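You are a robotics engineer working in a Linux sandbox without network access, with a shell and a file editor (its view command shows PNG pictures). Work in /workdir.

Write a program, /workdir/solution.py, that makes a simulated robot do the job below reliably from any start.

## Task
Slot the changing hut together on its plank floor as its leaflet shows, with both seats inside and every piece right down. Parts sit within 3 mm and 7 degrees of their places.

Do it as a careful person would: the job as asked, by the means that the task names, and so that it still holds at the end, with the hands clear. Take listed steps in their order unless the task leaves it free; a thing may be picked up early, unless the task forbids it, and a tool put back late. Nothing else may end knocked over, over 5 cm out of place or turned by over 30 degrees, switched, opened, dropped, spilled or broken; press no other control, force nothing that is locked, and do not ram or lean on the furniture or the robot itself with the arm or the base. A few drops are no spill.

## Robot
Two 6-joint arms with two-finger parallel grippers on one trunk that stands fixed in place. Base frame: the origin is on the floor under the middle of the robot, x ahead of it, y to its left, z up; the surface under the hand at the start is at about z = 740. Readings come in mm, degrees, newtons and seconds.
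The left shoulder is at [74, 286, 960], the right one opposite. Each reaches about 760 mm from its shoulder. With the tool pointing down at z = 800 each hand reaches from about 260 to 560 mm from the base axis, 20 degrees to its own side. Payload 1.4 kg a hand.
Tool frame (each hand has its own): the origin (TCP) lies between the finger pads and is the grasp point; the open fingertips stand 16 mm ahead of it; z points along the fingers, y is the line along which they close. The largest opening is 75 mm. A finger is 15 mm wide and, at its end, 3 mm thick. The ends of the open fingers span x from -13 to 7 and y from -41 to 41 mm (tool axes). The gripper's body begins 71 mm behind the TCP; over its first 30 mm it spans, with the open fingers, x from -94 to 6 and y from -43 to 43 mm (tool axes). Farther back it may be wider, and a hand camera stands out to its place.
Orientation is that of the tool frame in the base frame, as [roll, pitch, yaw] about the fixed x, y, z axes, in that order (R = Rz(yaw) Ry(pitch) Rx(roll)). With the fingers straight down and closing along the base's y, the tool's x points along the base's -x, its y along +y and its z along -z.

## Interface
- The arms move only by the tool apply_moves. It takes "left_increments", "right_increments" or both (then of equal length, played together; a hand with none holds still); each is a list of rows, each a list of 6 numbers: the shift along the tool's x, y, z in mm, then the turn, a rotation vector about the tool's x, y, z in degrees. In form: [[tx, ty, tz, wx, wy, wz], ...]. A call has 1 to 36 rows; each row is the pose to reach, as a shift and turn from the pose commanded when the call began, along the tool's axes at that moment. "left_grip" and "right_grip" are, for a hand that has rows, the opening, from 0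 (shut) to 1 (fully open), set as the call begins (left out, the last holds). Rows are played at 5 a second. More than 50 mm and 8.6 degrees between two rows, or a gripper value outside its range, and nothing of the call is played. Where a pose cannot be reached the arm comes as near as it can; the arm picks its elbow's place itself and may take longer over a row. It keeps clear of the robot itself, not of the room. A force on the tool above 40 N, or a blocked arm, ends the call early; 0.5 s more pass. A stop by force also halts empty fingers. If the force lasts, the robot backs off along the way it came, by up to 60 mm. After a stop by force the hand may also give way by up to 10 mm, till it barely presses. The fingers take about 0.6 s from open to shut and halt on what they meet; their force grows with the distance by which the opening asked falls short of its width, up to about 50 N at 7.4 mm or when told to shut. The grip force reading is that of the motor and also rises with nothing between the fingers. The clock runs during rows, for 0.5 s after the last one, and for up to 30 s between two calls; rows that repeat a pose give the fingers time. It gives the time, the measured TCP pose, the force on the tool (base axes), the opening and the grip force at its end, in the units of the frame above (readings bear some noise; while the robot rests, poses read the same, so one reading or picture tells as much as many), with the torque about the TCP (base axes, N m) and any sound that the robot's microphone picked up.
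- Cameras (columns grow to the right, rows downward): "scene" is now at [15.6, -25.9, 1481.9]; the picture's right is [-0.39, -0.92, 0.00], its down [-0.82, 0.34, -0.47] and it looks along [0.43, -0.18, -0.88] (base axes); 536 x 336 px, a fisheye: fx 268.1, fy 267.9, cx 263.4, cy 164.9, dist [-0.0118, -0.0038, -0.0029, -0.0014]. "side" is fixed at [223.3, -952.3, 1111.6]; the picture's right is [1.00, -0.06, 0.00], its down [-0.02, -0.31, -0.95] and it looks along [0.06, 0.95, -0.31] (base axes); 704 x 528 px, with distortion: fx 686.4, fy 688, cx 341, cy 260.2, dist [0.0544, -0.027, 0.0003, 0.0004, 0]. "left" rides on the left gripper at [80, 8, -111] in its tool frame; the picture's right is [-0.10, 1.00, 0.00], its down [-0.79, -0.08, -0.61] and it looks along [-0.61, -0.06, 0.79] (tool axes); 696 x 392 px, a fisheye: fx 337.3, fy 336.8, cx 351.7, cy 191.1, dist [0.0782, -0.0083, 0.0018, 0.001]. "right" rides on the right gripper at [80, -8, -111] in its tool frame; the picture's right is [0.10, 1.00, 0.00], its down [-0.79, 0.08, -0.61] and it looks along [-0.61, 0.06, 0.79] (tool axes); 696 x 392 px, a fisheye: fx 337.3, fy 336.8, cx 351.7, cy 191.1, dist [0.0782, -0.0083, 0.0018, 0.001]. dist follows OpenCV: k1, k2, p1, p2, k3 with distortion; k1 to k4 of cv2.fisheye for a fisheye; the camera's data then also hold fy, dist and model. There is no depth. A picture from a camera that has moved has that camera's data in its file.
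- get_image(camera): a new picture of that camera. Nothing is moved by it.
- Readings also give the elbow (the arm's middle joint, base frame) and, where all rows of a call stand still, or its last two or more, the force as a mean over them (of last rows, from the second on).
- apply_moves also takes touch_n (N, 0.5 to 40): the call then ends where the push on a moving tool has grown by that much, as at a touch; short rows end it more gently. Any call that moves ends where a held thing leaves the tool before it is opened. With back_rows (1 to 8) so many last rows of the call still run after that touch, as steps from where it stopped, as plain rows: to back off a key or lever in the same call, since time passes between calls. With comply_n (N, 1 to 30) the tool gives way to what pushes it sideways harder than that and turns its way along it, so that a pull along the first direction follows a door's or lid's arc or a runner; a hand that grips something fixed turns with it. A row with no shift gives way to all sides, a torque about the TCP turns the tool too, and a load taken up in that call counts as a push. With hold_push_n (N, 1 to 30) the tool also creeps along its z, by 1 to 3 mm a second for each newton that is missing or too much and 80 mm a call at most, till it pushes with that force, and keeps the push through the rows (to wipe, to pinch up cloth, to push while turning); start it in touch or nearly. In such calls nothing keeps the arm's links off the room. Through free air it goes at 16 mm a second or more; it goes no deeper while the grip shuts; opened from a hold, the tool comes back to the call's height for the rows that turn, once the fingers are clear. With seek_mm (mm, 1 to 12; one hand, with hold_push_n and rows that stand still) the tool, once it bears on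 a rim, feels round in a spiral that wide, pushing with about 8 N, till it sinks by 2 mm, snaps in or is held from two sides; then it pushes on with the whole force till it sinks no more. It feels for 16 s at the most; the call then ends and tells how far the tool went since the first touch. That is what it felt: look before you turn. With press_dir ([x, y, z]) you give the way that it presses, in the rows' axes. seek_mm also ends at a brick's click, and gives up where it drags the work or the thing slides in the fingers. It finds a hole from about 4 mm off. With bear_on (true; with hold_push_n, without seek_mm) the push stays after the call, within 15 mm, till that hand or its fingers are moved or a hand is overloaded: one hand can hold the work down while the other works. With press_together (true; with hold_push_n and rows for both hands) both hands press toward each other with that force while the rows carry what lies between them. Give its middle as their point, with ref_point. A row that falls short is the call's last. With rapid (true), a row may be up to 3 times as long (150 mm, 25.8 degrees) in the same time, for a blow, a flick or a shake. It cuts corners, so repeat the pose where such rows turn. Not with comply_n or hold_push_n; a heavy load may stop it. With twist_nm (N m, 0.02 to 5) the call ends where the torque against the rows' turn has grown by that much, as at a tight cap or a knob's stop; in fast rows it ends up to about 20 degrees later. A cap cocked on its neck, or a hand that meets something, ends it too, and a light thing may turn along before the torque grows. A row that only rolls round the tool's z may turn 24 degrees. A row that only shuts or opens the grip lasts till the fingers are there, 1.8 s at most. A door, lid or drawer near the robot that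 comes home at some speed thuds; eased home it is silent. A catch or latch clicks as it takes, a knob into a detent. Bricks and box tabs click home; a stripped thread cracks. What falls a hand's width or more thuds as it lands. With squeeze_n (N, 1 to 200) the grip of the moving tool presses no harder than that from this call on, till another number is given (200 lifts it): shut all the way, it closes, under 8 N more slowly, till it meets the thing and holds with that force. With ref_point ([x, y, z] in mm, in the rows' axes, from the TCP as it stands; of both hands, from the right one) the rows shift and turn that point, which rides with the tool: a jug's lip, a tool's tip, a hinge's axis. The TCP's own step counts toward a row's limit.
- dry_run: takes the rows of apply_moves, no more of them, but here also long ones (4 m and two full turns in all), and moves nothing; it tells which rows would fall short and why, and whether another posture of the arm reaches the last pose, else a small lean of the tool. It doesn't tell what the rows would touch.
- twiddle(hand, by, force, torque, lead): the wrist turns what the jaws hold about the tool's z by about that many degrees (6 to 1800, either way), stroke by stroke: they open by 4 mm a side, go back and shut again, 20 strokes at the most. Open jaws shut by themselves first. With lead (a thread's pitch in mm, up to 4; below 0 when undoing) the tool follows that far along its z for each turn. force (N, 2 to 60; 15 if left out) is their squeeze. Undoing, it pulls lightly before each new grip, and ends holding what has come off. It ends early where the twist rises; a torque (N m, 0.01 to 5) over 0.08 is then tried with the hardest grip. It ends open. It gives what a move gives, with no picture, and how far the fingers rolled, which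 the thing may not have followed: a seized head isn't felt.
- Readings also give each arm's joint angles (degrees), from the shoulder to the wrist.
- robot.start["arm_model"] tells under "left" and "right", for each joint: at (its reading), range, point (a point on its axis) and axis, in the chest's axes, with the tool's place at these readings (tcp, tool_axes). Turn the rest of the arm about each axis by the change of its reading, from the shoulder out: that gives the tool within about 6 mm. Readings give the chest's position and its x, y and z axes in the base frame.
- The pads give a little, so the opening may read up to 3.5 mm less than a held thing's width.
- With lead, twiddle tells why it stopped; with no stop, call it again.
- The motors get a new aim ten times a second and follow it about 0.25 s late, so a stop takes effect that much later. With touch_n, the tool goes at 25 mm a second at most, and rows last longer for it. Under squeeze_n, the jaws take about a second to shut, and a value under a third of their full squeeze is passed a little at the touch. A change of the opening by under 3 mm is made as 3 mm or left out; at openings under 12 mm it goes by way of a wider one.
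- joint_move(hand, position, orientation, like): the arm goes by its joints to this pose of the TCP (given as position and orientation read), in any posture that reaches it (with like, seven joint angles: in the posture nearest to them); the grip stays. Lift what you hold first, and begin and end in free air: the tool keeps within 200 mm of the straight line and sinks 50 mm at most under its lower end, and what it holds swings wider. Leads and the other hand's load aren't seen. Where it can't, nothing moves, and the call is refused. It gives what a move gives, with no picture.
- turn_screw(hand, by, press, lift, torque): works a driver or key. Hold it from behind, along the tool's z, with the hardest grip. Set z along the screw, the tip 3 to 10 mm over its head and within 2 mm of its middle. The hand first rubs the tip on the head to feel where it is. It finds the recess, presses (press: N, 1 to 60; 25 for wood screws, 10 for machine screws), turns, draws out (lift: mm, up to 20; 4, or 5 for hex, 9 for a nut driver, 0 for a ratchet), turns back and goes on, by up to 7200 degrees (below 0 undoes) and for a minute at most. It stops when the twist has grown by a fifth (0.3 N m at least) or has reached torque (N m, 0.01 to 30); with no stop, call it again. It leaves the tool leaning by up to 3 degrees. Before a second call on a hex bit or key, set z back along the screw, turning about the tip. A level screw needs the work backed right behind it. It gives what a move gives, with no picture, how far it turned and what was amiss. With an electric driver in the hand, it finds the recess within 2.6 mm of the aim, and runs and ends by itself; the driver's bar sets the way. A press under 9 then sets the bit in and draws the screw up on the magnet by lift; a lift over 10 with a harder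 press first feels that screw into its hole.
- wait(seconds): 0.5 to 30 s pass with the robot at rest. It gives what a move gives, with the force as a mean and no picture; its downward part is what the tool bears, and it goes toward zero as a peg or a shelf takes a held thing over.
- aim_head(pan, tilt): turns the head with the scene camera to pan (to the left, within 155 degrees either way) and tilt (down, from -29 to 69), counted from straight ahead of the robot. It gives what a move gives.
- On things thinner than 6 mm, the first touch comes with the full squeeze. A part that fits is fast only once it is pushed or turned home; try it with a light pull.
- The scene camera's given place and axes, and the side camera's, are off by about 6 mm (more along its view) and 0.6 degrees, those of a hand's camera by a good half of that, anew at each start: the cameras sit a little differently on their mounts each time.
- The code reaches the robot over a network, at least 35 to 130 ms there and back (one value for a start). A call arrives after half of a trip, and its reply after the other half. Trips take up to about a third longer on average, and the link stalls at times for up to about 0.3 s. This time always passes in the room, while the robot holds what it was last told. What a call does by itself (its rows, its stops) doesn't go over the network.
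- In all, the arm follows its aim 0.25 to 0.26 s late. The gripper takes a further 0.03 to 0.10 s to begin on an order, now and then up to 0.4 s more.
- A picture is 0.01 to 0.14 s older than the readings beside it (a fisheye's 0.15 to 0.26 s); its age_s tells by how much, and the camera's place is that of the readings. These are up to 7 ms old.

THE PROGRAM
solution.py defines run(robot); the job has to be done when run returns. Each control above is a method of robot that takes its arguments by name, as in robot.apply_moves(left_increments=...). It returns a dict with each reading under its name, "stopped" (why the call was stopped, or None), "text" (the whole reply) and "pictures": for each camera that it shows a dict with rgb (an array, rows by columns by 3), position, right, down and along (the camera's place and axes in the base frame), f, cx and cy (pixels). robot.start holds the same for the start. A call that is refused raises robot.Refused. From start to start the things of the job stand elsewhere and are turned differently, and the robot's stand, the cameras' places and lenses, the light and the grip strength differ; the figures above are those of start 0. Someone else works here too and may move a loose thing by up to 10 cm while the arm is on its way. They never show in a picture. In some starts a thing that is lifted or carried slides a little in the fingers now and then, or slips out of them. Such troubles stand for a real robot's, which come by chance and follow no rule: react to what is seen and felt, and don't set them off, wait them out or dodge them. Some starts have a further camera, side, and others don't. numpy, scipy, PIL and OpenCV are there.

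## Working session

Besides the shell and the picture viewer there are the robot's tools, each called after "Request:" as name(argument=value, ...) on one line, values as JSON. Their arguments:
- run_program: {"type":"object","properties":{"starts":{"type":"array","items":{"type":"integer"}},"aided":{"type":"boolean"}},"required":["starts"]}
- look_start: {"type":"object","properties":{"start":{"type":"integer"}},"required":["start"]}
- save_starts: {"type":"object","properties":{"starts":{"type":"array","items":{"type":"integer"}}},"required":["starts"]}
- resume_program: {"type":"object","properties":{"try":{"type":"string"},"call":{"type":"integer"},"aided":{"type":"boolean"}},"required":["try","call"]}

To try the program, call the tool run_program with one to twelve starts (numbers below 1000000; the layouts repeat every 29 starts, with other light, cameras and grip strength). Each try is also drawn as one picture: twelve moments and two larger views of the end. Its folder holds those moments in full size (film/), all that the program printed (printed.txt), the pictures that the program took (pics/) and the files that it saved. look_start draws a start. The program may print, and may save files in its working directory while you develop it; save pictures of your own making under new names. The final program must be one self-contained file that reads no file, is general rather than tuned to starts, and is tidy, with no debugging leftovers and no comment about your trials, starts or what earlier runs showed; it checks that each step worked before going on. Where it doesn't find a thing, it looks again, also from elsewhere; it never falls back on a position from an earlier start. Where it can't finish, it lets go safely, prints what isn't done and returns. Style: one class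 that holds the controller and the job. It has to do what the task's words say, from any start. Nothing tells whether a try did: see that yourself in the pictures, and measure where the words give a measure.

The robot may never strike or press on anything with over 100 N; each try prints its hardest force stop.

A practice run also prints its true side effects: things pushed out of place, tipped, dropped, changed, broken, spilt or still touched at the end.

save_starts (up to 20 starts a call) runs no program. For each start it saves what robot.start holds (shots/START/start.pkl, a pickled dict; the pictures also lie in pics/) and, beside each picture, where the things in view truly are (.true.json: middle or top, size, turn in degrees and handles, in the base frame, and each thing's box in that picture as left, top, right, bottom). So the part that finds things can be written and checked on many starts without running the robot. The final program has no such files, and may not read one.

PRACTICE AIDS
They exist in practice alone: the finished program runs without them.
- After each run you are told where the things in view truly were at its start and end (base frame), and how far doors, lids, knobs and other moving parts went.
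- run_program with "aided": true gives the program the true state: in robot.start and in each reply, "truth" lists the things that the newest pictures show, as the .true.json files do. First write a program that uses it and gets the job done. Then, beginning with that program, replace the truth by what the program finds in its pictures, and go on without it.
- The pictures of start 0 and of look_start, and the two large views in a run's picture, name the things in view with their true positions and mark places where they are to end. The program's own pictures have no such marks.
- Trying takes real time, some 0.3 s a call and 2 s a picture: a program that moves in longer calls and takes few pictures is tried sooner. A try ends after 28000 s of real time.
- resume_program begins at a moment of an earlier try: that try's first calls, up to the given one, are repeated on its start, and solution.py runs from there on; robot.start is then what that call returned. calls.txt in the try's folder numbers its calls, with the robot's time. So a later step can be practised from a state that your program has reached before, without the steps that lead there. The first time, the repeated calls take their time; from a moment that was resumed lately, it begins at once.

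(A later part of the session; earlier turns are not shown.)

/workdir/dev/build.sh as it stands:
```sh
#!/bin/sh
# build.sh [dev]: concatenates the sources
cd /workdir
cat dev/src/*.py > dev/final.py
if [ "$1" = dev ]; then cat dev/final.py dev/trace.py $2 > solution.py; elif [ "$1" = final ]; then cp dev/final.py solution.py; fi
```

```bash
cd /workdir; cat dev/src/20_vision* dev/src/25_seeing* dev/src/90_run*
```

```text
    # ------------------------------------------------------------ pictures

    def lens_of(self, camera, picture):
        """A camera's optics, with four rays for each pixel."""
        if camera not in self.lenses:
            height, width = picture["rgb"].shape[:2]
            lens = Record(poly=np.r_[np.asarray(picture["dist"])[3::-1], 1], size=(width, height),
                          focal=np.array([picture["f"], picture["fy"]]), centre=np.array([picture["cx"], picture["cy"]]))
            row, column = np.mgrid[:2 * height, :2 * width]
            pixels = np.stack([column / 2 - .25 + (row % 2 - .5) / 4, row / 2 - .25 - (column % 2 - .5) / 4], -1)
            rays = unproject(lens, pixels).astype("f4")
            lens.ray_x, lens.ray_y = rays[..., 0].copy(), rays[..., 1].copy()
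            self.lenses[camera] = lens
        return self.lenses[camera]

    @staticmethod
    def tones(rgb, blur):
        """Brightness and two colour contrasts on a log scale, which light and shade shift but don't stretch."""
        logs = np.log(cv2.GaussianBlur(rgb.astype("f4"), (0, 0), blur) + 25)
        return logs @ np.array([[.33, 1, .5], [.33, -1, .5], [.33, 0, -1]], "f4")

    @staticmethod
    def slopes(tones):
        return np.stack([cv2.Sobel(tones, -1, 1, 0) / 8, cv2.Sobel(tones, -1, 0, 1) / 8], -1)

    def view_of(self, camera, picture):
        reading = np.eye(4)
        axes = np.array([picture["right"], picture["down"], picture["along"]]).T
        reading[:3, :3], reading[:3, 3] = Rotation.from_matrix(axes).as_matrix(), picture["position"]
        return Record(camera=camera, lens=self.lens_of(camera, picture), rgb=picture["rgb"], reading=reading,
                      tones=self.tones(picture["rgb"], .6), pose=None)

    @staticmethod
    def render(lens, camera_pose, things):
        """Draws (shape, pose) pairs. Gives the picture and, for each ray, 1 / depth and the thing it meets."""
        nearness = np.zeros(lens.ray_x.shape, "f4")
        label = np.zeros(lens.ray_x.shape, "i2")
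        colours, owners = [TABLE], [-1]
        to_camera = inv(camera_pose)
        for index, (mesh, pose) in enumerate(things):
            seen = to_camera @ pose
            rims, normals = apply(seen, mesh.rims), mesh.normals @ seen[:3, :3].T
            offsets = (normals * rims[mesh.starts[:-1]]).sum(1)
            pixels = 2 * project(lens, rims)
            low, high = (f.reduceat(pixels, mesh.starts[:-1]) for f in (np.minimum, np.maximum))
            margin = 3 + (high - low).max(1, keepdims=True) ** 2 / 8000
            low, high = (np.clip(v, 0, 2 * np.array(lens.size)).astype(int) for v in (low - margin, high + margin))
            ahead = np.maximum.reduceat(rims[:, 2], mesh.starts[:-1]) > 5
            upness = mesh.normals @ pose[2, :3]
            shaded = mesh.colours * np.interp(upness, (-1, 0, 1), (.4, .55, 1))[:, None]
            for i in np.flatnonzero((offsets < -1e-3) & ahead & (high > low).all(1)):
                window = np.s_[low[i, 1]:high[i, 1], low[i, 0]:high[i, 0]]
                x, y = lens.ray_x[window], lens.ray_y[window]
                corners = rims[mesh.starts[i]:mesh.starts[i + 1]:4].tolist()
                a, b, c = (normals[i] / offsets[i]).tolist()
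                near = a * x + b * y + c
                hit = near > (0 if mesh.opening[i] else nearness[window])
                for (px, py, pz), (qx, qy, qz) in zip(corners, corners[1:] + corners[:1]):
                    hit &= (py * qz - pz * qy) * x + (pz * qx - px * qz) * y <= py * qx - px * qy
                np.copyto(nearness[window], 0 if mesh.opening[i] else near, where=hit)
                np.copyto(label[window], len(colours), where=hit)
                colours.append(shaded[i])
                owners.append(index)
        image = cv2.resize(np.array(colours).astype("u1")[label], lens.size, interpolation=cv2.INTER_AREA)
        return image, nearness, np.array(owners, "i1")[label]

    @staticmethod
    def profiles(tones, pixels, normals, reach):
        """The change of the tones across edges, from -reach to reach pixels."""
        steps = np.arange(-reach - .5, reach + 1)[None, :, None] * normals[:, None] + pixels[:, None]
        along = normals[:, None, ::-1] * (1, -1)
        lines = sum(cv2.remap(tones, (steps + shift * along).astype("f4"), None, cv2.INTER_LINEAR,
                              borderMode=cv2.BORDER_REPLICATE) for shift in (-1, 0, 1))
        return np.diff(lines, axis=1) / 3

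    def edges(self, view, bodies):
        """Points on the drawn edges of the bodies that have a weight, each with the profile it should show."""
        image, nearness, owner = self.render(view.lens, view.pose, [(b.shape, b.pose) for b in bodies])
        tones = self.tones(image, 1.0)
        slopes = self.slopes(tones)
        xx, xy, yy = (cv2.GaussianBlur((slopes[..., i] * slopes[..., j]).sum(2), (0, 0), 1.0)
                      for i, j in ((0, 0), (0, 1), (1, 1)))
        strength = np.sqrt((slopes ** 2).sum((2, 3)))
        straight = np.hypot(xx - yy, 2 * xy) > .6 * (xx + yy)
        height, width = strength.shape
        cells = (strength * straight)[:height // 4 * 4, :width // 4 * 4].reshape(height // 4, 4, -1, 4)
        cells = cells.swapaxes(1, 2).reshape(height // 4, -1, 16)
        row, column = np.nonzero(cells.max(2) > .02)
        best = cells[row, column].argmax(1)
        row, column = 4 * row + best // 4, 4 * column + best % 4
        keep = (row > 4) & (row < height - 5) & (column > 4) & (column < width - 5)
        row, column = row[keep], column[keep]
        angle = np.arctan2(2 * xy[row, column], (xx - yy)[row, column]) / 2
        normals = np.stack([np.cos(angle), np.sin(angle)], 1)
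        dx, dy = np.rint(normals).astype(int).T
        keep = strength[row, column] >= np.maximum(strength[row + dy, column + dx], strength[row - dy, column - dx])
        rows, columns = (np.stack([2 * v[:, None] + offset.ravel() for v, offset in
                                   zip((row, column), np.mgrid[-2:4, -2:4])]))
        near, owners = nearness[rows, columns], owner[rows, columns]
        body = owners[np.arange(len(row)), near.argmax(1)]
        weights = np.array([b.weight for b in bodies] + [0])
        masks = np.array([b.masks for b in bodies] + [False])
        masked = cv2.dilate(masks[owner[::2, ::2]].astype("u1"), np.ones((11, 11)))[row, column]
        keep &= (weights[body] > 0) & ((masked == 0) | masks[body])
        own = (owners == body[:, None]) & (near > .97 * near.max(1, keepdims=True))
        depth = own.sum(1) / ((near * own).sum(1) + 1e-9)
        pixels, normals, body = np.stack([column, row], 1)[keep].astype(float), normals[keep], body[keep]
        found = Record(body=body, pixels=pixels, normals=normals, weight=weights[body], image=image,
                       points=apply(view.pose, unproject(view.lens, pixels) * depth[keep, None]), expected=None)
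        if len(body):
            found.expected = self.profiles(tones, pixels, normals, 3)
            found.slope = np.einsum("nij,nj->ni", slopes[row, column][keep], normals)
        return found

    def matches(self, view, pixels, normals, expected, reach):
        """For each edge and each shift across it: how well its profile fits there, and the exact shift."""
        windows = np.lib.stride_tricks.sliding_window_view(self.profiles(view.tones, pixels, normals, reach + 4), 7, 1)
        expected = expected * np.hanning(11)[2:-2, None]
        size = norm(expected, axis=(1, 2))[:, None] + 1e-9
        overlap = np.einsum("nsck,nkc->ns", windows, expected) / size
        likeness = overlap / np.sqrt(np.einsum("nsck,nsck->ns", windows, windows) + (.35 * size) ** 2 + .02 ** 2)
        before, peak, after = overlap[:, :-2], overlap[:, 1:-1], overlap[:, 2:]
        quality = np.where((peak >= before) & (peak > after), np.clip(likeness[:, 1:-1], 0, 1) ** 3, 0)
        fraction = np.clip((after - before) / (2 * np.maximum(2 * peak - before - after, 1e-6)), -.5, .5)
        return quality, np.arange(-reach, reach + 1) + fraction

    @staticmethod
    def align(quality, places, rates, weight, state):
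        """The change of the unknowns that lays the edges on their matches, heeding ever nearer matches only."""
        change = np.zeros(len(state))
        for width in np.geomspace(.35 * quality.shape[1], .8, 10):
            belief = quality * np.exp(-.5 * ((places - (rates @ change)[:, None]) / width) ** 2)
            total = belief.sum(1)
            trust = weight * total / (total + .08) * belief.max(1) ** .3 / max(width, 1) ** 2
            information = rates.T @ (rates * trust[:, None]) + np.eye(len(state))
            change = np.linalg.solve(information, rates.T @ (trust * (belief * places).sum(1) / (total + 1e-9)) - state)
        misses = places - (rates @ change)[:, None]
        return change, information, (quality * np.exp(-.5 * (misses / 1.2) ** 2)).max(1)

    @staticmethod
    def motion(view, found, bodies, unknowns):
        """How the edge points move in the picture with each unknown, in pixels for each of its sigmas."""
        to_camera = inv(view.pose)
        seen = apply(to_camera, found.points)
        flow = np.stack([project(view.lens, seen + step) - project(view.lens, seen - step)
                         for step in np.eye(3) / 2], -1) @ to_camera[:3, :3]
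        columns = []
        for unknown in unknowns:
            moves = [any(b is m for m in unknown.moves) for b in bodies]
            sign = np.array(moves, float)[found.body] - any(view is m for m in unknown.moves)
            arm = found.points - unknown.pose[:3, 3]
            axes = unknown.pose[:3, :3].T
            shifts = np.concatenate([np.tile(axes, (len(arm), 1, 1)), np.radians(np.cross(axes, arm[:, None]))], 1)
            columns.append(sign[:, None, None] * (flow @ shifts.swapaxes(1, 2)) @ unknown.spread)
        return np.concatenate(columns, 2)

    def search(self, view, found, motion, state):
        """Tries a grid of larger steps along the least certain directions, refines the best ones, and picks one."""
        odds = found.weight * np.minimum(norm(found.slope, axis=1), .1) ** 2
        chosen = np.random.default_rng(0).choice(len(odds), min(len(odds), 400), False, odds / odds.sum())
        motion, pixels, normals = motion[chosen], found.pixels[chosen], found.normals[chosen]
        _, gains, directions = np.linalg.svd(motion.reshape(-1, motion.shape[2]) / np.sqrt(len(motion)), False)
        gains, directions = gains[:4], directions[:4]
        cell = 2.
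        while np.prod(2 * np.floor(3 * gains / cell) + 1) > 9000:
            cell *= 1.1
        counts = np.floor(3 * gains / cell).astype(int)
        grid = np.stack(np.meshgrid(*[np.arange(-n, n + 1) * cell / (g + 1e-9) for n, g in zip(counts, gains)],
                                    indexing="ij"), -1).reshape(-1, len(gains))
        grid = grid[norm(grid, axis=1) <= 3.3]
        steps = grid @ directions
        slopes = self.slopes(self.tones(view.rgb, .9))
        slopes /= np.sqrt((slopes ** 2).sum((2, 3), keepdims=True) + .03 ** 2)
        field = cv2.GaussianBlur(slopes.reshape(*slopes.shape[:2], 6), (0, 0), cell / 3)
        wanted = (found.slope[chosen, :, None] * normals[:, None]).reshape(-1, 6).astype("f4")
        wanted /= np.sqrt((wanted ** 2).sum(1, keepdims=True) + .03 ** 2)
        spots = np.rint(pixels + np.einsum("nij,hj->hni", motion, steps, optimize=True)).astype(int)
        spots = np.clip(spots, 0, np.array(view.lens.size) - 1)
        scores = np.einsum("hnc,nc->h", field[spots[..., 1], spots[..., 0]], wanted)
        scores *= 1 - .02 * ((steps + state) ** 2).sum(1)
        rates, weight = np.einsum("ni,nij->nj", normals, motion), found.weight[chosen]
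        results = []
        while len(results) < 14 and scores.max() > -np.inf:
            best = scores.argmax()
            scores[norm((grid - grid[best]) * gains, axis=1) < 1.5 * cell] = -np.inf
            step = steps[best]
            for reach in (int(cell) + 3, 3):
                matched = self.matches(view, pixels + motion @ step, normals, found.expected[chosen], reach)
                change, _, support = self.align(*matched, rates, weight, state + step)
                step = step + change
            results.append((support.mean() * (1 - .01 * ((step + state) ** 2).sum()), step))
        return max(results, key=lambda result: result[0])[1]

    def fit(self, views, unknowns, wide=False, passes=(6, 3)):
        """Moves cameras and bodies, within the unknowns' spreads, till the drawing lies on the pictures.

        views are (view, bodies) pairs. Each body is left with the share of its edges that were found (score),
        each unknown with what it has moved (step) and the spread that remains (left).
        """
        ends = np.cumsum([u.spread.shape[1] for u in unknowns])
        state = np.zeros(ends[-1])
        information = np.eye(len(state))

        def advance(change):
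            state[:] += change
            for unknown, part in zip(unknowns, np.split(change, ends[:-1])):
                shift = nudged(unknown.pose, unknown.spread @ part) @ inv(unknown.pose)
                for thing in [unknown] + unknown.moves:
                    thing.pose = shift @ thing.pose

        for view, bodies in views[:wide]:
            found = self.edges(view, bodies)
            if len(found.body) > 5:
                advance(self.search(view, found, self.motion(view, found, bodies, unknowns), state))
        for reach in passes:
            sets = [(view, bodies, self.edges(view, bodies)) for view, bodies in views]
            for view, bodies, found in sets:
                view.drawing = found.image
                for body in bodies:
                    body.score, body.count = 0, 0
            sets = [s for s in sets if len(s[2].body)]
            if not sets:
                break
            rates = np.vstack([np.einsum("ni,nij->nj", f.normals, self.motion(v, f, b, unknowns)) for v, b, f in sets])
            matched = [self.matches(v, f.pixels, f.normals, f.expected, reach) for v, _, f in sets]
            weight = np.concatenate([f.weight for _, _, f in sets])
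            change, information, support = self.align(*map(np.vstack, zip(*matched)), rates, weight, state)
            advance(change)
            good = support > .08
            names = np.concatenate([np.array([id(b) for b in bodies])[f.body] for _, bodies, f in sets])
            for body in (b for _, bodies, _ in sets for b in bodies):
                body.count = int((names == id(body)).sum())
                body.score = good[names == id(body)].sum() / max(body.count, 1)
            self.last_fit = Record(sets=sets, good=good, matched=matched, moved=rates @ change)
        covariance = inv(information)
        for unknown, part in zip(unknowns, np.split(np.arange(len(state)), ends[:-1])):
            unknown.step = unknown.spread @ state[part]
            unknown.left = unknown.spread @ np.linalg.cholesky(covariance[np.ix_(part, part)])

    @staticmethod
    def unknown(pose, spread, *moves):
        """A shift and turn along the axes of pose, of these cameras and bodies, with its sigmas."""
        spread = np.asarray(spread, float)
        return Record(pose=pose, spread=np.diag(spread) if spread.ndim == 1 else spread, moves=list(moves))

    # -------------------------------------------------------------- seeing

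    def picture(self, camera):
        return self.view_of(camera, self.robot.get_image(camera=camera)["pictures"][camera])

    def find_floor(self):
        """Finds the plank floor in the head's picture. The robot's own beam shows how the camera truly sits."""
        for pan, tilt, yaws in (0, 69, [0]), (-15, 62, [0, -8, 8]), (15, 62, [0, -16, 16]):
            self.robot.aim_head(pan=pan, tilt=tilt)
            view = self.picture("scene")
            results = []
            for yaw, x, y in product(yaws, (360, 440, 520), (-120, -30, 60)):
                view.pose = view.reading
                board, beam = body(self.board.shape, flat(x, y, 762, yaw), 1), body(self.beam.shape, SAME, 0, True)
                place = self.unknown(board.pose, (20, 20, 2, .2, .2, 1.5), board)
                self.fit([(view, [board, beam])], [place], True, (5, 3))
                beam.weight = .5
                self.fit([(view, [board, beam])], [self.unknown(board.pose, (15, 15, 1, .1, .1, 1), board),
                                                   self.unknown(view.pose, (5, 5, 7, .5, .5, .5), view)], False, (8, 4, 3))
                results.append((board.score, board.pose))
            score, pose = max(results, key=lambda result: result[0])
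            if score > .45:
                self.base = self.beam.pose = inv(pose)
                return
        raise Trouble("the plank floor is not to be seen")

    def find_camera(self, arm):
        """Finds how a hand's camera sits, from the open fingers in its picture."""
        view = self.picture(arm.name)
        view.pose = arm.mount
        hand = self.hand(SAME, arm.gap)
        for finger in hand[:2]:
            finger.weight = 1
        self.fit([(view, hand)], [self.unknown(SAME, (3, 3, 3, .05, .05, .05), view)], True, (6, 3))
        if min(finger.score for finger in hand[:2]) < .55:
            return False
        arm.mount = view.pose
        return True

    def look(self, arms, part=None, spread=None, improve=True):
        """Takes a picture with each of these hands, and finds where the hands and, within spread, the piece truly are.

        Gives the views. The piece is left with its score, and keeps its pose if it was not recognised.
        """
        views = [self.picture(arm.name) for arm in arms]
        hands = {arm.name: self.hand(arm.tool, arm.gap) for arm in self.arms}
        parts = [p for p in self.parts if p.pose is not None]
        bodies = [self.board, self.beam] + parts + [b for hand in hands.values() for b in hand]

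        def weigh(scenery, chosen):
            self.board.weight = scenery
            for p in parts:
                doubtful = p is part or any(p is arm.part for arm in self.arms)
                p.weight, p.masks = chosen * (p is part) if doubtful else .2 * scenery * (not p.loose), doubtful

        weigh(1, 0)
        places = [self.find_hand(arm, view, bodies, hands[arm.name]) for arm, view in zip(arms, views)]
        if part:
            before = part.pose
            scenes = [(view, bodies) for view in views]
            holder = [p.pose for arm, p in zip(arms, places) if arm.part is part]
            for stage, scenery in enumerate((0, 1)):
                weigh(scenery, 1)
                shift = self.unknown(holder[0] if holder else part.pose, spread, part)
                loose = [self.unknown(p.pose, p.left * (1 + 3 * stage * p.found), *p.moves) for p in places]
                self.fit(scenes, [shift] + loose, stage == 0, (4, 3) if stage else (7,))
                for place, moved in zip(places, loose):
                    place.pose = moved.pose
            part.seen = part.score > .5 and part.count > 12
        for arm, view, place in zip(arms, views, places):
            view.found = place.found
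            if part and arm.part is part and part.seen:
                arm.hold = inv(place.pose) @ part.pose
            if place.found or arm.part is part and part and part.seen:
                self.learn(arm, place.pose, improve and place.found)
            self.update(arm)
        if part and not part.seen and not holder:
            part.pose = before
        return views

    def find_hand(self, arm, view, bodies, hand):
        """Moves a hand, with its camera and its piece, till the board lies on its picture."""
        moves = [view] + hand + [arm.part] * bool(arm.part)
        view.pose = arm.tool @ arm.mount
        poses = [thing.pose for thing in moves]
        own = np.kron(np.eye(2), arm.tool[:3, :3])
        spread = np.linalg.cholesky(own.T @ self.spread(arm) @ own)
        for scale in 1, 2.5:
            place = self.unknown(arm.tool, scale * spread, *moves)
            self.fit([(view, bodies)], [place], True, (6, 3) if norm(spread[:3]) < 5 else (8, 4, 3))
            place.found = self.board.score > .55 and self.board.count > 60
            if place.found:
                return place
            for thing, pose in zip(moves, poses):
                thing.pose = pose
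        place.pose, place.left = arm.tool, spread
        return place

    def patches(self, view, colour):
        """The pixels whose hue is nearer to this colour than to any other of the scene."""
        palette = np.array([colour] + [c for c in PALETTE if c != colour], float)
        shades = self.tones((palette[:, None, None] * np.array([1, .7, .45])[:, None, None]).reshape(-1, 1, 3), .01)
        grey = np.abs(view.drawing - np.array(GREY)).max(2) < 3
        cast = np.median(view.tones[grey], 0) - self.tones(np.array([[GREY]]), 1)[0, 0] if grey.sum() > 500 else 0
        hues = (view.tones - cast)[..., 1:]
        nearest = np.argmin([((hues - shade) ** 2).sum(2) for shade in shades[:, 0, 1:]], 0)
        return cv2.morphologyEx((nearest < 3).astype("u1"), cv2.MORPH_OPEN, np.ones((2, 2)))

    @staticmethod
    def ground(x, y):
        return max(top for x0, x1, y0, y1, _, top, _ in GROUND if x0 < x < x1 and y0 < y < y1)

    def spot(self, part, arm, view):
        """Looks for a loose piece among the patches of its colour, trying each way that it may lie."""
        mask = self.patches(view, part.colour)
        others = [self.board, self.beam] + [p for p in self.parts if p is not part and p.pose is not None]
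        others = [body(b.shape, b.pose) for b in others] + self.hand(arm.tool, arm.gap)
        twins = [(p.shape, p.pose) for p in self.parts if p.colour == part.colour and p is not part and p.pose is not None]
        known = cv2.dilate((self.render(view.lens, view.pose, twins)[2][::2, ::2] >= 0).astype("u1"), np.ones((15, 15)))
        count, labels, stats, _ = cv2.connectedComponentsWithStats(cv2.dilate(mask * (1 - known), np.ones((7, 7))))
        painted_on = part.shape.rims[np.repeat((part.shape.colours == part.colour).all(1), np.diff(part.shape.starts))]
        best, most = None, .3
        for label in 1 + np.argsort(-stats[1:, cv2.CC_STAT_AREA])[:8]:
            patch = (labels == label) & (mask > 0)
            if patch.sum() < 60:
                continue
            rays = unproject(view.lens, np.argwhere(patch)[:, ::-1]) @ view.pose[:3, :3].T
            for lie in part.lies:
                level = apply(lie, painted_on).mean(0)
                points = view.pose[:3, 3] + rays * (level[2] - 18 - view.pose[2, 3]) / rays[:, 2:]
                x, y, _ = points.mean(0)
                if not (-300 < x < 200 and -480 < y < 480):
                    continue
                long = np.linalg.eigh(np.cov(points[:, :2].T))[1][:, 1]
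                pose = flat(x, y, self.ground(x, y), np.degrees(np.arctan2(long[1], long[0]))) @ frame(-level * (1, 1, 0))
                guess = body(part.shape, pose @ lie, 1)
                size = np.ptp(part.skin[:, 0])
                for spread in (size / 7, size / 7, 2, .1, .1, 6), (2, 2, 2, .5, .5, 2):
                    self.fit([(view, others + [guess])], [self.unknown(guess.pose @ inv(lie), spread, guess)], True, (5, 3))
                drawn = self.patches(Record(tones=self.tones(view.drawing, .6), drawing=view.drawing), part.colour)
                drawn = (drawn > known) & (cv2.dilate(patch.astype("u1"), np.ones((41, 41))) > 0)
                worth = guess.score * (guess.count > 20) * (drawn & patch).sum() / (drawn | patch).sum()
                if worth > most:
                    best, most = guess.pose, worth
        if best is not None:
            part.pose = best
        return best is not None

    def find(self, part):
        """Looks for a piece from one viewpoint after the other, and notes what else turns up there."""
        left, right = self.arms
        lookouts = [(right, -110, -200), (right, -150, -360), (right, -140, -60), (right, -20, -330), (left, -120, 120),
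                    (right, 40, -120), (left, 0, 260), (right, -170, -250), (right, -100, -420)]
        for yaws, (arm, x, y) in product(([0, 30, -30], [70, -70, 50, -50]), lookouts):
            postures = self.viewpoints(arm, np.array([x, y, -16]), self.obstacles() + [block(-300, 200, -500, 500, -20, 60)],
                                       yaws, (-10, 5, 20, 35), (290, 340))
            angles = next(postures, None)
            if angles is None or arm.part:
                continue
            self.fingers(arm, 75)
            self.travel(arm, angles)
            view, = self.look([arm])
            for missing in (p for p in self.parts if p.pose is None and view.found):
                self.spot(missing, arm, view)
            if part.pose is not None:
                return
        raise Trouble("it is not to be seen")


def run(robot):
    HutBuilder(robot).build()
```

```bash
cd /workdir; cat dev/trace.py; cat dev/mock.py; cat dev/reach.py; cat dev/sub.py
```

```text
# ---- development tracing
import time as _time, pickle as _pickle, copy as _copy, traceback as _tb
np.set_printoptions(precision=1, suppress=True, linewidth=200, floatmode="fixed")
_T = Record(f=None, log=[], t=0, t0=_time.time(), truth=None, pics=[], depth=0)
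def _say(*a):
    print(f"[{_T.t:5.0f}|{_time.time()-_T.t0:4.0f}]", *a, file=_T.f, flush=True)
class _Robot:
    def __init__(s, r): s.r = r; s.start = r.start; s.Refused = r.Refused; s.n = 0
    def __getattr__(s, name):
        def call(**k):
            r = getattr(s.r, name)(**k); s.n += 1
            _T.t = r.get("time", _T.t)
            if r.get("truth"): _T.truth = r["truth"]
            if name == "get_image":
                p = r["pictures"][k["camera"]]
                _T.pics.append(({a: b for a, b in p.items() if a != "rgb"}, cv2.imencode(".png", p["rgb"])[1] if not hasattr(s.r, "mock") else cv2.imencode(".jpg", p["rgb"])[1]))
            else:
                _T.last = r
                _T.log.append(dict(kind="call", n=s.n, name=name, args=k, r={a: b for a, b in r.items() if a not in ("pictures", "truth", "text")}))
                if r.get("stopped") or "out of reach" in r["text"] or "sound" in r["text"]:
                    _say("  !!", s.n, r.get("stopped"), [x for x in r["text"].split("\n") if "reach" in x or "sound" in x])
            return r
        return call
_AK = ("angles", "aim", "gap", "errors", "doubt", "rest_error", "seen", "mount", "hold", "tool")
def _state(b):
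    return dict(base=b.base, parts=[(p.pose, p.loose) for p in b.parts],
                arms=[dict({k: getattr(a, k) for k in _AK}, part=[i for i, p in enumerate(b.parts) if p is a.part]) for a in b.arms])
def _wrap(name, after=None, before=None):
    f = getattr(HutBuilder, name)
    def g(self, *a, **k):
        x = before(self, *a, **k) if before else None
        r = f(self, *a, **k)
        if after: after(self, r, x, *a, **k)
        return r
    setattr(HutBuilder, name, g)
def _ang(T):
    yaw, p, r = Rotation.from_matrix(T[:3, :3] @ np.diag([-1, 1, -1])).as_euler("ZYX", degrees=True)
    return f"{T[:3,3]} y{yaw:.0f} p{-p:.0f} r{r:.0f}"
def _b_look(b, arms, part=None, spread=None, improve=True):
    _T.log.append(dict(kind="look", n=b.robot.n, pic=len(_T.pics), state=_state(b), arms=[a.name for a in arms], spread=spread, improve=improve,
                       part=[i for i, p in enumerate(b.parts) if p is part]))
    _T.scores = []
    return [a.tool for a in arms], part and part.pose, [a.hold for a in arms], len(_T.log) - 1
def _a_look(b, views, x, arms, part=None, spread=None, improve=True):
    s = f"  look#{x[3]} c{b.robot.n} " + " ".join(f"{a.name[0]}{'' if v.found else '?'} {sc} {six(inv(t) @ a.tool)}" for a, v, t, sc in zip(arms, views, x[0], _T.scores))
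    if part:
        s += f" | {part.score:.2f}/{part.count}"
        held = [(a, h) for a, h in zip(arms, x[2]) if a.part is part]
        s += f" inhand {six(held[0][0].hold @ inv(held[0][1]))}" if held else f" moved {six(inv(x[1]) @ part.pose)}"
        if getattr(_T, "move", None): s += f" togoal {six(inv(_T.move.goal) @ part.pose)}"
    _say(s)
_wrap("look", _a_look, _b_look)
_wrap("find_hand", lambda b, r, x, *a: _T.scores.append(f"{b.board.score:.2f}/{b.board.count}"))
def _a_plan(b, m, x, part):
    _T.move = m
    _say(f"PLAN c{b.robot.n} {part.name} {m.arm.name} final={m.final} cost {m.cost:.1f} w{m.grip.width} from {_ang(part.pose @ m.grip.pose)} to {_ang(m.goal @ m.grip.pose)} ({_time.time()-x:.1f}s)")
_wrap("plan", _a_plan, lambda *a: _time.time())
_wrap("vantage", lambda b, r, x, m: _say("  vantage", r is not None and _ang(b.posture(b.other(m.arm), r).tool), f"({_time.time()-x:.1f}s)"), lambda *a: _time.time())
_wrap("route", lambda b, r, x, arm, q: _say(f"  route {arm.name} ->", _ang(b.posture(arm, q).tool), r and f"top {max(b.posture(arm, a).tool[2,3] for a in r):.0f}", f"({_time.time()-x:.1f}s)"), lambda *a: _time.time())
def _a_move(tag):
    def f(b, r, x, arm, *a):
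        s = f"    {tag} c{b.robot.n} e{arm.angles[2]:.0f} off {difference(b.posture(arm, arm.aim).tool, arm.tool)[:3]} F {np.array(_T.last[arm.name + '_wrist_force'])}"
        if arm.part: s += f" togoal {six(inv(_T.move.goal) @ arm.part.pose)}"
        _say(s)
    return f
_wrap("shake", _a_move("shake"))
_wrap("glide", _a_move("glide"))
_wrap("sink", lambda b, r, x, *a: _say("  SINK", r))
_wrap("fingers", lambda b, r, x, arm, gap, **k: gap == 0 and _say(f"  shut c{b.robot.n} gap {arm.gap}"))
_wrap("find_floor", lambda b, r, x: _say("floor", six(inv(b.base))))
_wrap("find_camera", lambda b, r, x, arm: _say("mount", arm.name, r, arm.mount[:3, 3]))
_wrap("spot", lambda b, r, x, part, arm, view: _say("  spot", part.name, r, r and six(part.pose)))
_wrap("recover", None, lambda b, part, *a: _say("TROUBLE", _tb.format_exc().strip().split("\n")[-1]))
def run(robot):
    _T.f = open("trace.txt", "w")
    b = HutBuilder(_Robot(robot))
    try:
        (globals().get("dev_run") or HutBuilder.build)(b)
    finally:
        _say("END")
        _pickle.dump(dict(log=_T.log, pics=_T.pics, start={k: v for k, v in robot.start.items()}, end=_state(b)), open("log.pkl", "wb"))
# mock.py N [Fx Fy]: runs the program against a simple stand-in for the simulator
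import sys,os,json,glob,pickle
os.environ['OMP_NUM_THREADS']='1';os.environ['OPENBLAS_NUM_THREADS']='1'
n=int(sys.argv[1])
W={};exec(open('/workdir/dev/final.py').read(),W)
exec(open('/workdir/dev/final.py').read()+open('/workdir/dev/trace.py').read())
cv2.setNumThreads(1)
def layout(n):
    T={}
    for f in glob.glob(f'/workdir/shots/{n}/pics/*.true.json'):
        for t in list(json.load(open(f)).values())[0] if 'things' not in json.load(open(f)) else json.load(open(f))['things']: T[(t['name'],tuple(t['centre']))]=t
    d=list(T.values()); F=None
    for t in d:
        if t['name']=='plank floor': F=np.array(t['centre'][:2])
    for t in d:
        if F is None and t['name']=='hut work board': F=np.array(t['centre'][:2])+(20,0)
        if F is None and t['name']=='doorway wall': F=np.array(t['centre'][:2])+(-68,245)
    loose=[]
    for t in d:
        if t['name'] in('cabin seat','cabin roof'):
            c=np.array(t['centre'])-(*F,762); h=14.5 if 'seat' in t['name'] else 30.5
            loose.append((t['name'][6:],flat(*c,t['yaw'])@frame(turn=(t['tilt'],0,0))@frame((0,0,-h))))
    return F,loose
class Mock:
    mock=True
    class Refused(Exception): pass
    def __init__(s,n):
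        s.start=pickle.load(open(f'/workdir/shots/{n}/start.pkl','rb')); s.rng=np.random.default_rng(n)
        F,loose=layout(n)
        if len(sys.argv)>3: F=np.array([float(x) for x in sys.argv[2:4]])
        s.w=w=W['HutBuilder'](s); s.k=k=W['HutBuilder'](s); s.t=0
        w.base=w.beam.pose=flat(-F[0],-F[1],-762); k.base=np.eye(4)
        for a in k.arms: a.low=a.low-(3,3,14,2,3,3); a.high=a.high+(3,3,3,2,3,3); a.cmd=k.posture(a,a.angles).read
        for a in w.arms:
            a.errors[:6]=s.rng.normal(0,1.2,6); a.errors[6:12]=(0,.1,.1,.3,.3,0); a.mount=a.mount@frame(s.rng.normal(0,2.5,3),s.rng.normal(0,.2,3)); w.update(a)
        for p in w.parts:
            if p.pose is None:
                i=[i for i,l in enumerate(loose) if l[0]==p.name]
                p.pose=loose.pop(i[0])[1] if i else flat(-38,-245,-16,90) if p.name=='roof' else flat(-150,-120,-16,30)
                if p.name=='seat': p.pose=raised(p.pose,w.ground(*p.pose[:2,3])-apply(p.pose,p.skin)[:,2].min())
        s.homes=[(p.name.split()[-1],q) for p in w.parts for q in [p.goal]+([p.pose] if not p.loose else [])]
        s.head=(0,69); s.worst={}
    def reply(s,stopped=None,text=''):
        r=dict(stopped=stopped,text=text,time=s.t,pictures={})
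        for a,b in zip(s.k.arms,s.w.arms):
            T=s.k.posture(a,b.angles).read; q=np.zeros(7); q[JOINTS]=b.angles
            r.update({a.name+'_position':T[:3,3].round(1),a.name+'_orientation':Rotation.from_matrix(T[:3,:3]).as_euler('xyz',degrees=True).round(1),a.name+'_joint angles':q.round(1),a.name+'_finger_gap':b.gap,a.name+'_wrist_force':[0,0,0]})
        return r
    def aim_head(s,pan,tilt): s.head=(pan,tilt); return s.reply()
    def wait(s,seconds): return s.reply()
    def apply_moves(s,**kw):
        w=s.w; text=''
        for a,b in zip(s.k.arms,w.arms):
            rows=kw.get(a.name+'_increments')
            if rows is None: continue
            assert 1<=len(rows)<=36
            g=kw.get(a.name+'_grip')
            if g is not None:
                assert 0<=g<=1
                b.gap=75*g
                if b.part and g>0:
                    p=b.part; b.part=None
                    near=[q for nm,q in s.homes if nm==p.name.split()[-1] and norm(q[:3,3]-p.pose[:3,3])<4]
                    if near: p.pose=min((near[0]@flat(0,0,0,t) for t in(0,180)),key=lambda q:norm(difference(q,p.pose)))
                    else:
                        yaw=np.degrees(np.arctan2(p.pose[1,0],p.pose[0,0])); lie=max(p.lies or [SAME],key=lambda l:l[2,:3]@p.pose[2,:3])
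                        print('  mock: free release',p.name,six(p.pose)); p.pose=flat(*p.pose[:2,3],w.ground(*p.pose[:2,3]),yaw)@lie
                if g==0:
                    for p in w.parts:
                        P=apply(inv(b.tool)@p.pose,p.skin); m=(P[:,2]<16)&(P[:,2]>-30)&(P[:,0]<6)&(P[:,0]>P[:,2]-22)&(np.abs(P[:,1])<b.was/2+1)
                        if m.sum()>2:
                            h=inv(b.tool)@p.pose; j=np.abs(h[1,:3]).argmax(); y=h[:3,j]*np.sign(h[1,j])
                            h=frame(turn=np.degrees(np.cross(y,(0,1,0))))@h; P=apply(h,p.skin); y0=(P[:,1].max()+P[:,1].min())/2 if p.name!='roof' else h[1,3]
                            b.hold=frame((0,-y0,0))@h; b.part=p; b.gap=(np.ptp(P[:,1]) if p.name!='roof' else 14)-.7
                b.was=b.gap
            c0=a.cmd; prev=np.eye(4)
            o=w.other(b); solids=[x for i,x in enumerate(w.obstacles(b.part)) if i not in(5,6)]+w.bulk(o,o.angles,o.gap)
            for i,r in enumerate(rows):
                D=frame(r[:3],r[3:]); d=difference(prev,D); prev=D
                if norm(d[:3])>50 or norm(d[3:])>8.6: raise s.Refused(str(d))
                a.cmd=c0@D; a.angles,miss=s.k.solve(a,a.cmd,a.angles)
                if norm(miss)>2: text='hand out of reach'; print('  mock: out of reach',a.angles,miss)
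                if i%2==0 and len(rows)!=21 and len(rows)>3:
                    po=w.posture(b,a.angles); pts=apply(po.tool,np.vstack([x+(0,sd*b.gap/2,0) for sd,x in w.finger_skin.items()]+[w.palm_skin]))
                    if b.part and rows and norm(d[:3])>12: pts=np.vstack([pts,apply(po.tool@b.hold,b.part.skin)])
                    ds=w.distance(pts,solids)
                    if ds.min()<-1.4: _say('  mock: HIT',a.name,round(ds.min(),1),pts[ds.argmin()],b.part and b.part.name)
            b.angles=a.angles+s.rng.normal(0,.04,6); w.update(b)
            if b.part:
                p=b.part; near=[q for nm,q in s.homes if nm==p.name.split()[-1] and norm((q[:3,3]-p.pose[:3,3])*(1,1,.2))<3]
                dz=near[0][2,3]-p.pose[2,3] if near else w.ground(*p.pose[:2,3])-apply(p.pose,p.skin)[:,2].min() if p.lies else 0
                if dz>0: b.angles=w.solve(b,raised(b.tool,dz),b.angles)[0]; w.update(b)
            s.t+=.2*len(rows)+.6
        return s.reply(None,text)
    def get_image(s,camera):
        w=s.w; P=dict(s.start['pictures'][camera])
        if camera=='scene':
            given=frame((15,0,1471),(0,0,s.head[0]))@frame(turn=(0,s.head[1],0))@np.array([[0,0,1,0],[-1,0,0,0],[0,-1,0,0],[0,0,0,1.]])
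            pose=w.base@given@frame((3,-4,5),(.4,-.4,.3))
        else:
            b=w.arms[camera=='right']; pose=b.tool@b.mount; given=inv(w.base)@pose
        P.update(position=given[:3,3],right=given[:3,0],down=given[:3,1],along=given[:3,2])
        things=[w.board,w.beam]+w.parts+[x for a in w.arms for x in w.hand(a.tool,a.gap)]
        im=w.render(w.lens_of(camera,P),pose,[(x.shape,x.pose) for x in things])[0]
        P['rgb']=np.clip(cv2.GaussianBlur(im.astype('f4'),(0,0),.8)*.85+s.rng.normal(0,2,im.shape),0,255).astype('u1'); s.t+=.1
        return dict(pictures={camera:P},text='')
if __name__=='__main__':
    d='/tmp/mock/'+'_'.join(sys.argv[1:]); os.makedirs(d,exist_ok=True); os.chdir(d)
    m=Mock(n); run(m)
    print(sys.argv[1:],'sim',round(m.t),'real',round(_time.time()-_T.t0),'pics',len(_T.pics),[p.name for p in m.w.parts if min(norm(q.goal[:3,3]-p.pose[:3,3]) for q in m.w.parts if q.name==p.name)>1])
import sys,os,pickle,time
os.environ['OMP_NUM_THREADS']='1';os.environ['OPENBLAS_NUM_THREADS']='1'
exec(open('/workdir/dev/final.py').read()+open('/workdir/dev/trace.py').read().split('def _wrap')[0])
def ang(T):
    yaw, p, r = Rotation.from_matrix(T[:3, :3] @ np.diag([-1, 1, -1])).as_euler("ZYX", degrees=True); return f"y{yaw:.0f}p{-p:.0f}"
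S=pickle.load(open('/workdir/shots/25/start.pkl','rb'))
for Fx,Fy in eval(sys.argv[1]):
    b=HutBuilder(Record(start=S)); b.base=b.beam.pose=flat(-Fx,-Fy,-762)
    b.parts[0].pose=flat(-140,-120,-16,40); b.parts[1].pose=flat(-145,-275,-16,90); b.parts[-2].pose=flat(-38,-245,-16,90)
    out=[];t=time.time()
    for p in b.parts:
        p.setbacks={}
        for k in range(3):
            try: m=b.plan(p)
            except Trouble: out.append(p.name+' FAIL'); break
            c=b.rate(m,b.obstacles(p),1e9)
            tl=[norm(difference(b.posture(m.arm,m.postures[i]).tool,T@m.grip.pose)[3:]) for i,T in((0,m.goal),(1,m.goal),(3,p.pose))]
            out.append(f"{p.name[:6]}:{m.arm.name[0]}{'' if m.final else '*'} {ang(m.goal@m.grip.pose)} x{m.grip.pose[0,3]:.0f} c{c:.0f}"+(' t%.0f/%.0f/%.0f'%tuple(tl) if max(tl)>.5 else ''))
            p.pose=m.goal
            if m.final: break
        p.pose=p.goal
    print(Fx,Fy,f'{time.time()-t:.0f}s',' | '.join(out),flush=True)
def sub(f,a,b,n=1):
    s=open('/workdir/dev/src/'+f).read(); assert s.count(a)>=1 and (n==0 or s.count(a)==n),(f,s.count(a),a); open('/workdir/dev/src/'+f,'w').write(s.replace(a,b))
```

```bash
cd /workdir; sed -i 's/_say("END")/import resource; _say("END rss", resource.getrusage(resource.RUSAGE_SELF).ru_maxrss \/\/ 1024)/' dev/trace.py; sed -i 's/    def wait(s,seconds): return s.reply()/    def wait(s,seconds): return s.reply()\n    def joint_move(s,**k): raise s.Refused("no")/; s/h=14.5 if/h=14 if/' dev/mock.py; dev/build.sh dev; (timeout 550 python dev/mock.py 25 > /tmp/m25.txt 2>&1 &  timeout 550 python dev/mock.py 8 > /tmp/m8.txt 2>&1; wait); cat /tmp/m25.txt /tmp/m8.txt; tail -n 3 /tmp/mock/25/trace.txt; free -m
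```

```text
The doorway wall: it does not sit right.
The doorway wall: it does not sit right.
The doorway wall: it does not sit right.
The doorway wall: it does not sit right.
The doorway wall: it does not sit right.
  mock: free release doorway wall [-10.7   3.6  -7.8   0.7  -0.5  89.8]
The doorway wall: it does not sit right.
The doorway wall: it does not sit right.
The doorway wall: it does not sit right.
The doorway wall: it does not sit right.
The doorway wall: it does not sit right.
Not done: doorway wall, purple door, pink door, fence, fence, roof, flag (the doorway wall would not go in).
['25'] sim 445 real 178 pics 118 ['purple door', 'pink door', 'fence', 'fence', 'roof', 'flag']
The seat: no hand can take it to its place.
The seat: no hand can take it to its place.
The seat: no hand can take it to its place.
The seat: no hand can take it to its place.
The seat: no hand can take it to its place.
The seat: no hand can take it to its place.
The seat: no hand can take it to its place.
The seat: no hand can take it to its place.
The seat: no hand can take it to its place.
The seat: no hand can take it to its place.
Not done: seat, gable, gable, gable, plain wall, doorway wall, purple door, pink door, fence, fence, roof, flag (the seat would not go in).
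['8'] sim 65 real 347 pics 13 ['seat', 'gable', 'gable', 'gable', 'plain wall', 'doorway wall', 'purple door', 'pink door', 'fence', 'fence', 'roof', 'flag']
[  440| 178]   route left -> [-93.3 420.9 287.3] y21 p29 r-1 top 287 (0.0s)
[  440| 178]   route right -> [-112.0 -355.7  279.6] y-18 p25 r-2 top 280 (0.0s)
[  445| 178] END rss 323
               total        used        free      shared  buff/cache   available
Mem:            3984         278        3759          13         141        3705
Swap:              0           0           0
```

```bash
cd /workdir; grep -n "doorway" /tmp/mock/25/trace.txt | head -3; awk '/PLAN.*doorway/{n++} n==1' /tmp/mock/25/trace.txt | cut -c1-260; head -40 /tmp/mock/8/trace.txt | cut -c1-230
```

```text
171:[  233|  67] PLAN c136 doorway wall right final=True cost 2.0 w3 from [  68.0 -225.0   60.0] y90 p10 r0 to [-10.0  20.0  73.0] y90 p10 r0 (4.2s)
182:[  256|  70]   mock: HIT right -1.5 [-8.7  0.0 64.9] doorway wall
184:[  264|  70]   mock: HIT right -1.5 [-4.4  0.1 33.8] doorway wall
[  233|  67] PLAN c136 doorway wall right final=True cost 2.0 w3 from [  68.0 -225.0   60.0] y90 p10 r0 to [-10.0  20.0  73.0] y90 p10 r0 (4.2s)
[  233|  68]   vantage False (0.3s)
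[  234|  68]   route right -> [  68.0 -235.4  119.1] y90 p10 r-0 top 140 (0.1s)
[  237|  69]   look#117 c139 r 1.00/453 [ 0.1  0.0 -0.0  0.0 -0.0  0.0] | 0.98/124 moved [-0.0  0.0 -0.0  0.0 -0.0  0.0] togoal [-245.0  -78.0  -13.0    0.0   -0.0    0.0]
[  242|  69]     glide c141 e87 off [ 0.5 -0.8 -0.0] F [0 0 0]
[  243|  69]   shut c142 gap 2.3000002320699124
[  245|  69]     glide c143 e85 off [ 0.3 -0.4  0.2] F [0 0 0] togoal [-245.4  -78.3   11.2   -0.0   -0.0    0.0]
[  245|  69]   route right -> [-10.0  19.7 170.0] y90 p10 r0 None (0.2s)
[  245|  69]   route left -> [-92.9 420.8 287.7] y21 p29 r-1 top 288 (0.1s)
[  249|  69]   route right -> [-10.0  19.7 170.0] y90 p10 r0 top 241 (0.2s)
[  254|  70]   look#124 c147 l 1.00/167 [ 0.4  0.1  0.2 -0.0 -0.0 -0.1] r 1.00/612 [-0.0 -0.0 -0.1  0.0 -0.0 -0.0] | 0.99/168 inhand [ 0.0 -0.1 -0.6 -0.0 -0.0 -0.2] togoal [-0.1 -0.4 98.1 -0.1 -0.0  0.2]
[  256|  70]   mock: HIT right -1.5 [-8.7  0.0 64.9] doorway wall
[  263|  70]     shake c149 e66 off [ 0.2 -0.2 -0.5] F [0 0 0] togoal [-0.3 -0.2 63.5  0.0  0.1 -0.0]
[  264|  70]   mock: HIT right -1.5 [-4.4  0.1 33.8] doorway wall
[  264|  70]   mock: HIT right -1.5 [-15.2 -70.0  50.9] doorway wall
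[  264|  70]   mock: HIT right -1.5 [-11.5 -70.0  76.2] doorway wall
[  264|  70]   mock: HIT right -1.5 [-14.6  -0.0  59.6] doorway wall
[  264|  70]   mock: HIT right -1.5 [-5.9  0.0 26.9] doorway wall
[  271|  70]     shake c151 e72 off [-0.4  0.1  0.3] F [0 0 0] togoal [ 0.1  0.4 26.3  0.0 -0.0 -0.0]
[  271|  70]   mock: HIT right -1.5 [-12.4 -70.0  26.9] doorway wall
[  271|  70]   mock: HIT right -1.5 [-7.6 -0.0 10.2] doorway wall
[  271|  70]   mock: HIT right -1.5 [-15.5   0.0  27.9] doorway wall
[  271|  70]   mock: HIT right -1.5 [-5.9 -0.0 81.4] doorway wall
[  271|  70]   mock: HIT right -1.5 [-14.3 -70.0  53.3] doorway wall
[  271|  70]   mock: HIT right -4.7 [-8.0 87.7 -4.7] doorway wall
[  271|  70]   mock: HIT right -1.4 [-14.2   0.1  34.3] doorway wall
[  271|  70]   mock: HIT right -7.9 [-8.5 70.4 -7.9] doorway wall
[  271|  70]   mock: HIT right -2.2 [-10.8 -85.5  -2.2] doorway wall
[  271|  70]   mock: HIT right -6.5 [ -6.5 -62.1  -9.5] doorway wall
[  271|  71]   mock: HIT right -2.6 [-10.6 -85.2  -2.6] doorway wall
[  278|  71]     shake c152 e75 off [-0.1  0.2  6.5] F [0 0 0] togoal [ 0.1  0.0  0.5 -0.0  0.0  0.1]
[  278|  72]   look#130 c154 l 1.00/166 [ 0.0  0.0  0.1  0.0 -0.0 -0.0] r 1.00/797 [-0.0  0.0  0.0 -0.0 -0.0  0.0] | 0.99/150 inhand [-0.4  0.0  0.3 -0.0 -0.1  0.0] togoal [ 0.8  0.2  0.2  0.1 -0.1 -0.0]
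[  278|  72]   SINK True
[  282|  72]     glide c156 e71 off [ 0.3 -0.4 -0.3] F [0 0 0]
[  282|  73]   look#133 c158 l 1.00/166 [ 0.0  0.1 -0.0  0.0 -0.0  0.0] r 1.00/740 [ 0.0 -0.1  0.0  0.0 -0.0 -0.0] | 0.99/100 moved [ 0.1  0.2  1.6 -0.4  0.3  0.1] togoal [ 0.4 -0.1 -5.1 -0.3  0.2  0.0]
[  282|  73] TROUBLE Trouble: it does not sit right
[    7|   5] floor [359.9  70.8 762.1  -0.2   0.1  -0.0]
[    7|   5]   route left -> [-153.7  156.4  193.1] y-20 p10 r-0 top 278 (0.0s)
[   10|   5] mount left True [  78.7    4.9 -110.5]
[   10|   6]   look#4 c7 l 0.97/748 [-13.0  -1.5 -11.7   2.9  -3.9  -2.0]
[   10|   6]   route right -> [-128.8 -146.9  152.0] y20 p10 r0 top 275 (0.1s)
[   14|   6] mount right True [  79.8  -10.5 -109.8]
[   14|   7]   look#6 c10 r 0.99/934 [-0.3  8.8 -0.7  0.5  0.8  0.9]
[   16|   7]   route right -> [-121.8 -189.5  142.6] y-0 p-10 r0 top 153 (0.0s)
[   18|   7]   look#9 c13 r 1.00/948 [-0.6 -0.4 -0.6  0.3  0.0 -0.0]
[   18|  13]   spot seat True [-137.0 -250.9  -15.7    0.0    0.0  177.0]
[   18|  16]   spot seat True [-140.6 -370.4  -13.9  -14.1 -114.3  124.7]
[   18|  17]   spot roof True [ -38.1 -245.0  -16.3   -0.0    0.0   90.0]
[   18|  20] PLAN c13 seat right final=True cost 2.7 w46 from [-137.1 -253.0   15.9] y87 p20 r0 to [47.9 35.0 20.6] y-0 p20 r0 (2.9s)
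[   18|  21]   vantage [-32.4 167.9 122.0] y-60 p40 r0 (0.3s)
[   19|  21]   route right -> [-138.2 -273.5   72.3] y87 p20 r0 top 152 (0.3s)
[   26|  21]   route left -> [-32.4 167.9 122.0] y-60 p40 r0 top 207 (0.2s)
[   30|  22]   look#14 c18 r 1.00/523 [ 1.1 -0.3  1.1 -0.5  0.1  0.2] | 1.00/105 moved [-0.1  0.2  0.0 -0.3  0.1 -0.1] togoal [-286.1  186.9   -4.7   -0.3   -0.1   86.9]
[   34|  22]     glide c20 e157 off [-0.6 -0.5 -0.3] F [0 0 0]
[   35|  22]   shut c21 gap 45.300000043444264
[   37|  22]     glide c22 e155 off [ 0.3 -0.1 -0.0] F [0 0 0] togoal [-286.2  186.6   19.2   -0.3   -0.1   86.8]
[   37|  22]   route right -> [47.9 35.0 46.6] y-0 p20 r0 top 128 (0.1s)
[   42|  24]   look#20 c25 l 1.00/826 [-1.1  2.3 -1.3 -0.9 -0.5  0.4] r 0.97/1804 [-1.7  0.8 -3.7 -0.3 -0.4  0.2] | 1.00/172 inhand [-0.7 -0.1  0.0 -0.1  0.3 -0.2] togoal [ 0.1 -1.4 30.0  0.0 -0.3 -0.0]
[   44|  24]   mock: HIT right -8.0 [43.5 23.3 -8.0] seat
[   44|  24]   mock: HIT right -4.8 [43.2 22.7 -4.8] seat
[   44|  24]   mock: HIT right -8.0 [55.6 58.0 -8.0] seat
[   44|  24]   mock: HIT right -4.0 [56.9 12.4 -4.0] seat
[   44|  24]   mock: HIT right -7.5 [42.9 21.4 -7.5] seat
[   44|  24]   mock: HIT right -6.4 [40.8 48.8 -9.6] seat
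[   44|  24]   mock: HIT right -7.9 [48.0 15.8 -7.9] seat
[   44|  24]   mock: HIT right -5.5 [ 41.0  49.4 -10.5] seat
[   44|  24]   mock: HIT right -7.9 [58.7 56.3 -8.1] seat
[   44|  24]   mock: HIT right -1.9 [47.4 11.9 -1.9] seat
[   50|  24]     shake c27 e52 off [ 0.4 -0.3  5.0] F [0 0 0] togoal [-0.3 -0.5  0.0 -0.1  0.0 -0.1]
[   50|  26]   look#23 c29 l 1.00/769 [-0.0  0.0  0.0  0.0  0.0 -0.0] r 0.97/2313 [-0.0  0.0  0.0 -0.0  0.0 -0.1] | 1.00/117 inhand [-0.0  0.0  0.0 -0.0 -0.1 -0.0] togoal [-0.3 -0.6  0.0 -0.1  0.0 -0.0]
[   50|  26]   SINK True
[   54|  26]     glide c31 e54 off [-0.1  0.5  0.4] F [0 0 0]
[   54|  27]   look#26 c33 l 1.00/813 [-0.0 -0.0  0.0 -0.0  0.0 -0.0] r 0.98/1690 [ 0.0  0.0 -0.0  0.0 -0.0  0.0] | 1.00/117 moved [ 0.2  0.4  4.6 -0.3  0.1 -0.1] togoal [-0.0 -0.2 -0.0 -0.4  0.1 -0.1]
[   54|  60] TROUBLE Trouble: no hand can take it to its place
[   54|  94] TROUBLE Trouble: no hand can take it to its place
[   54| 126] TROUBLE Trouble: no hand can take it to its place
```

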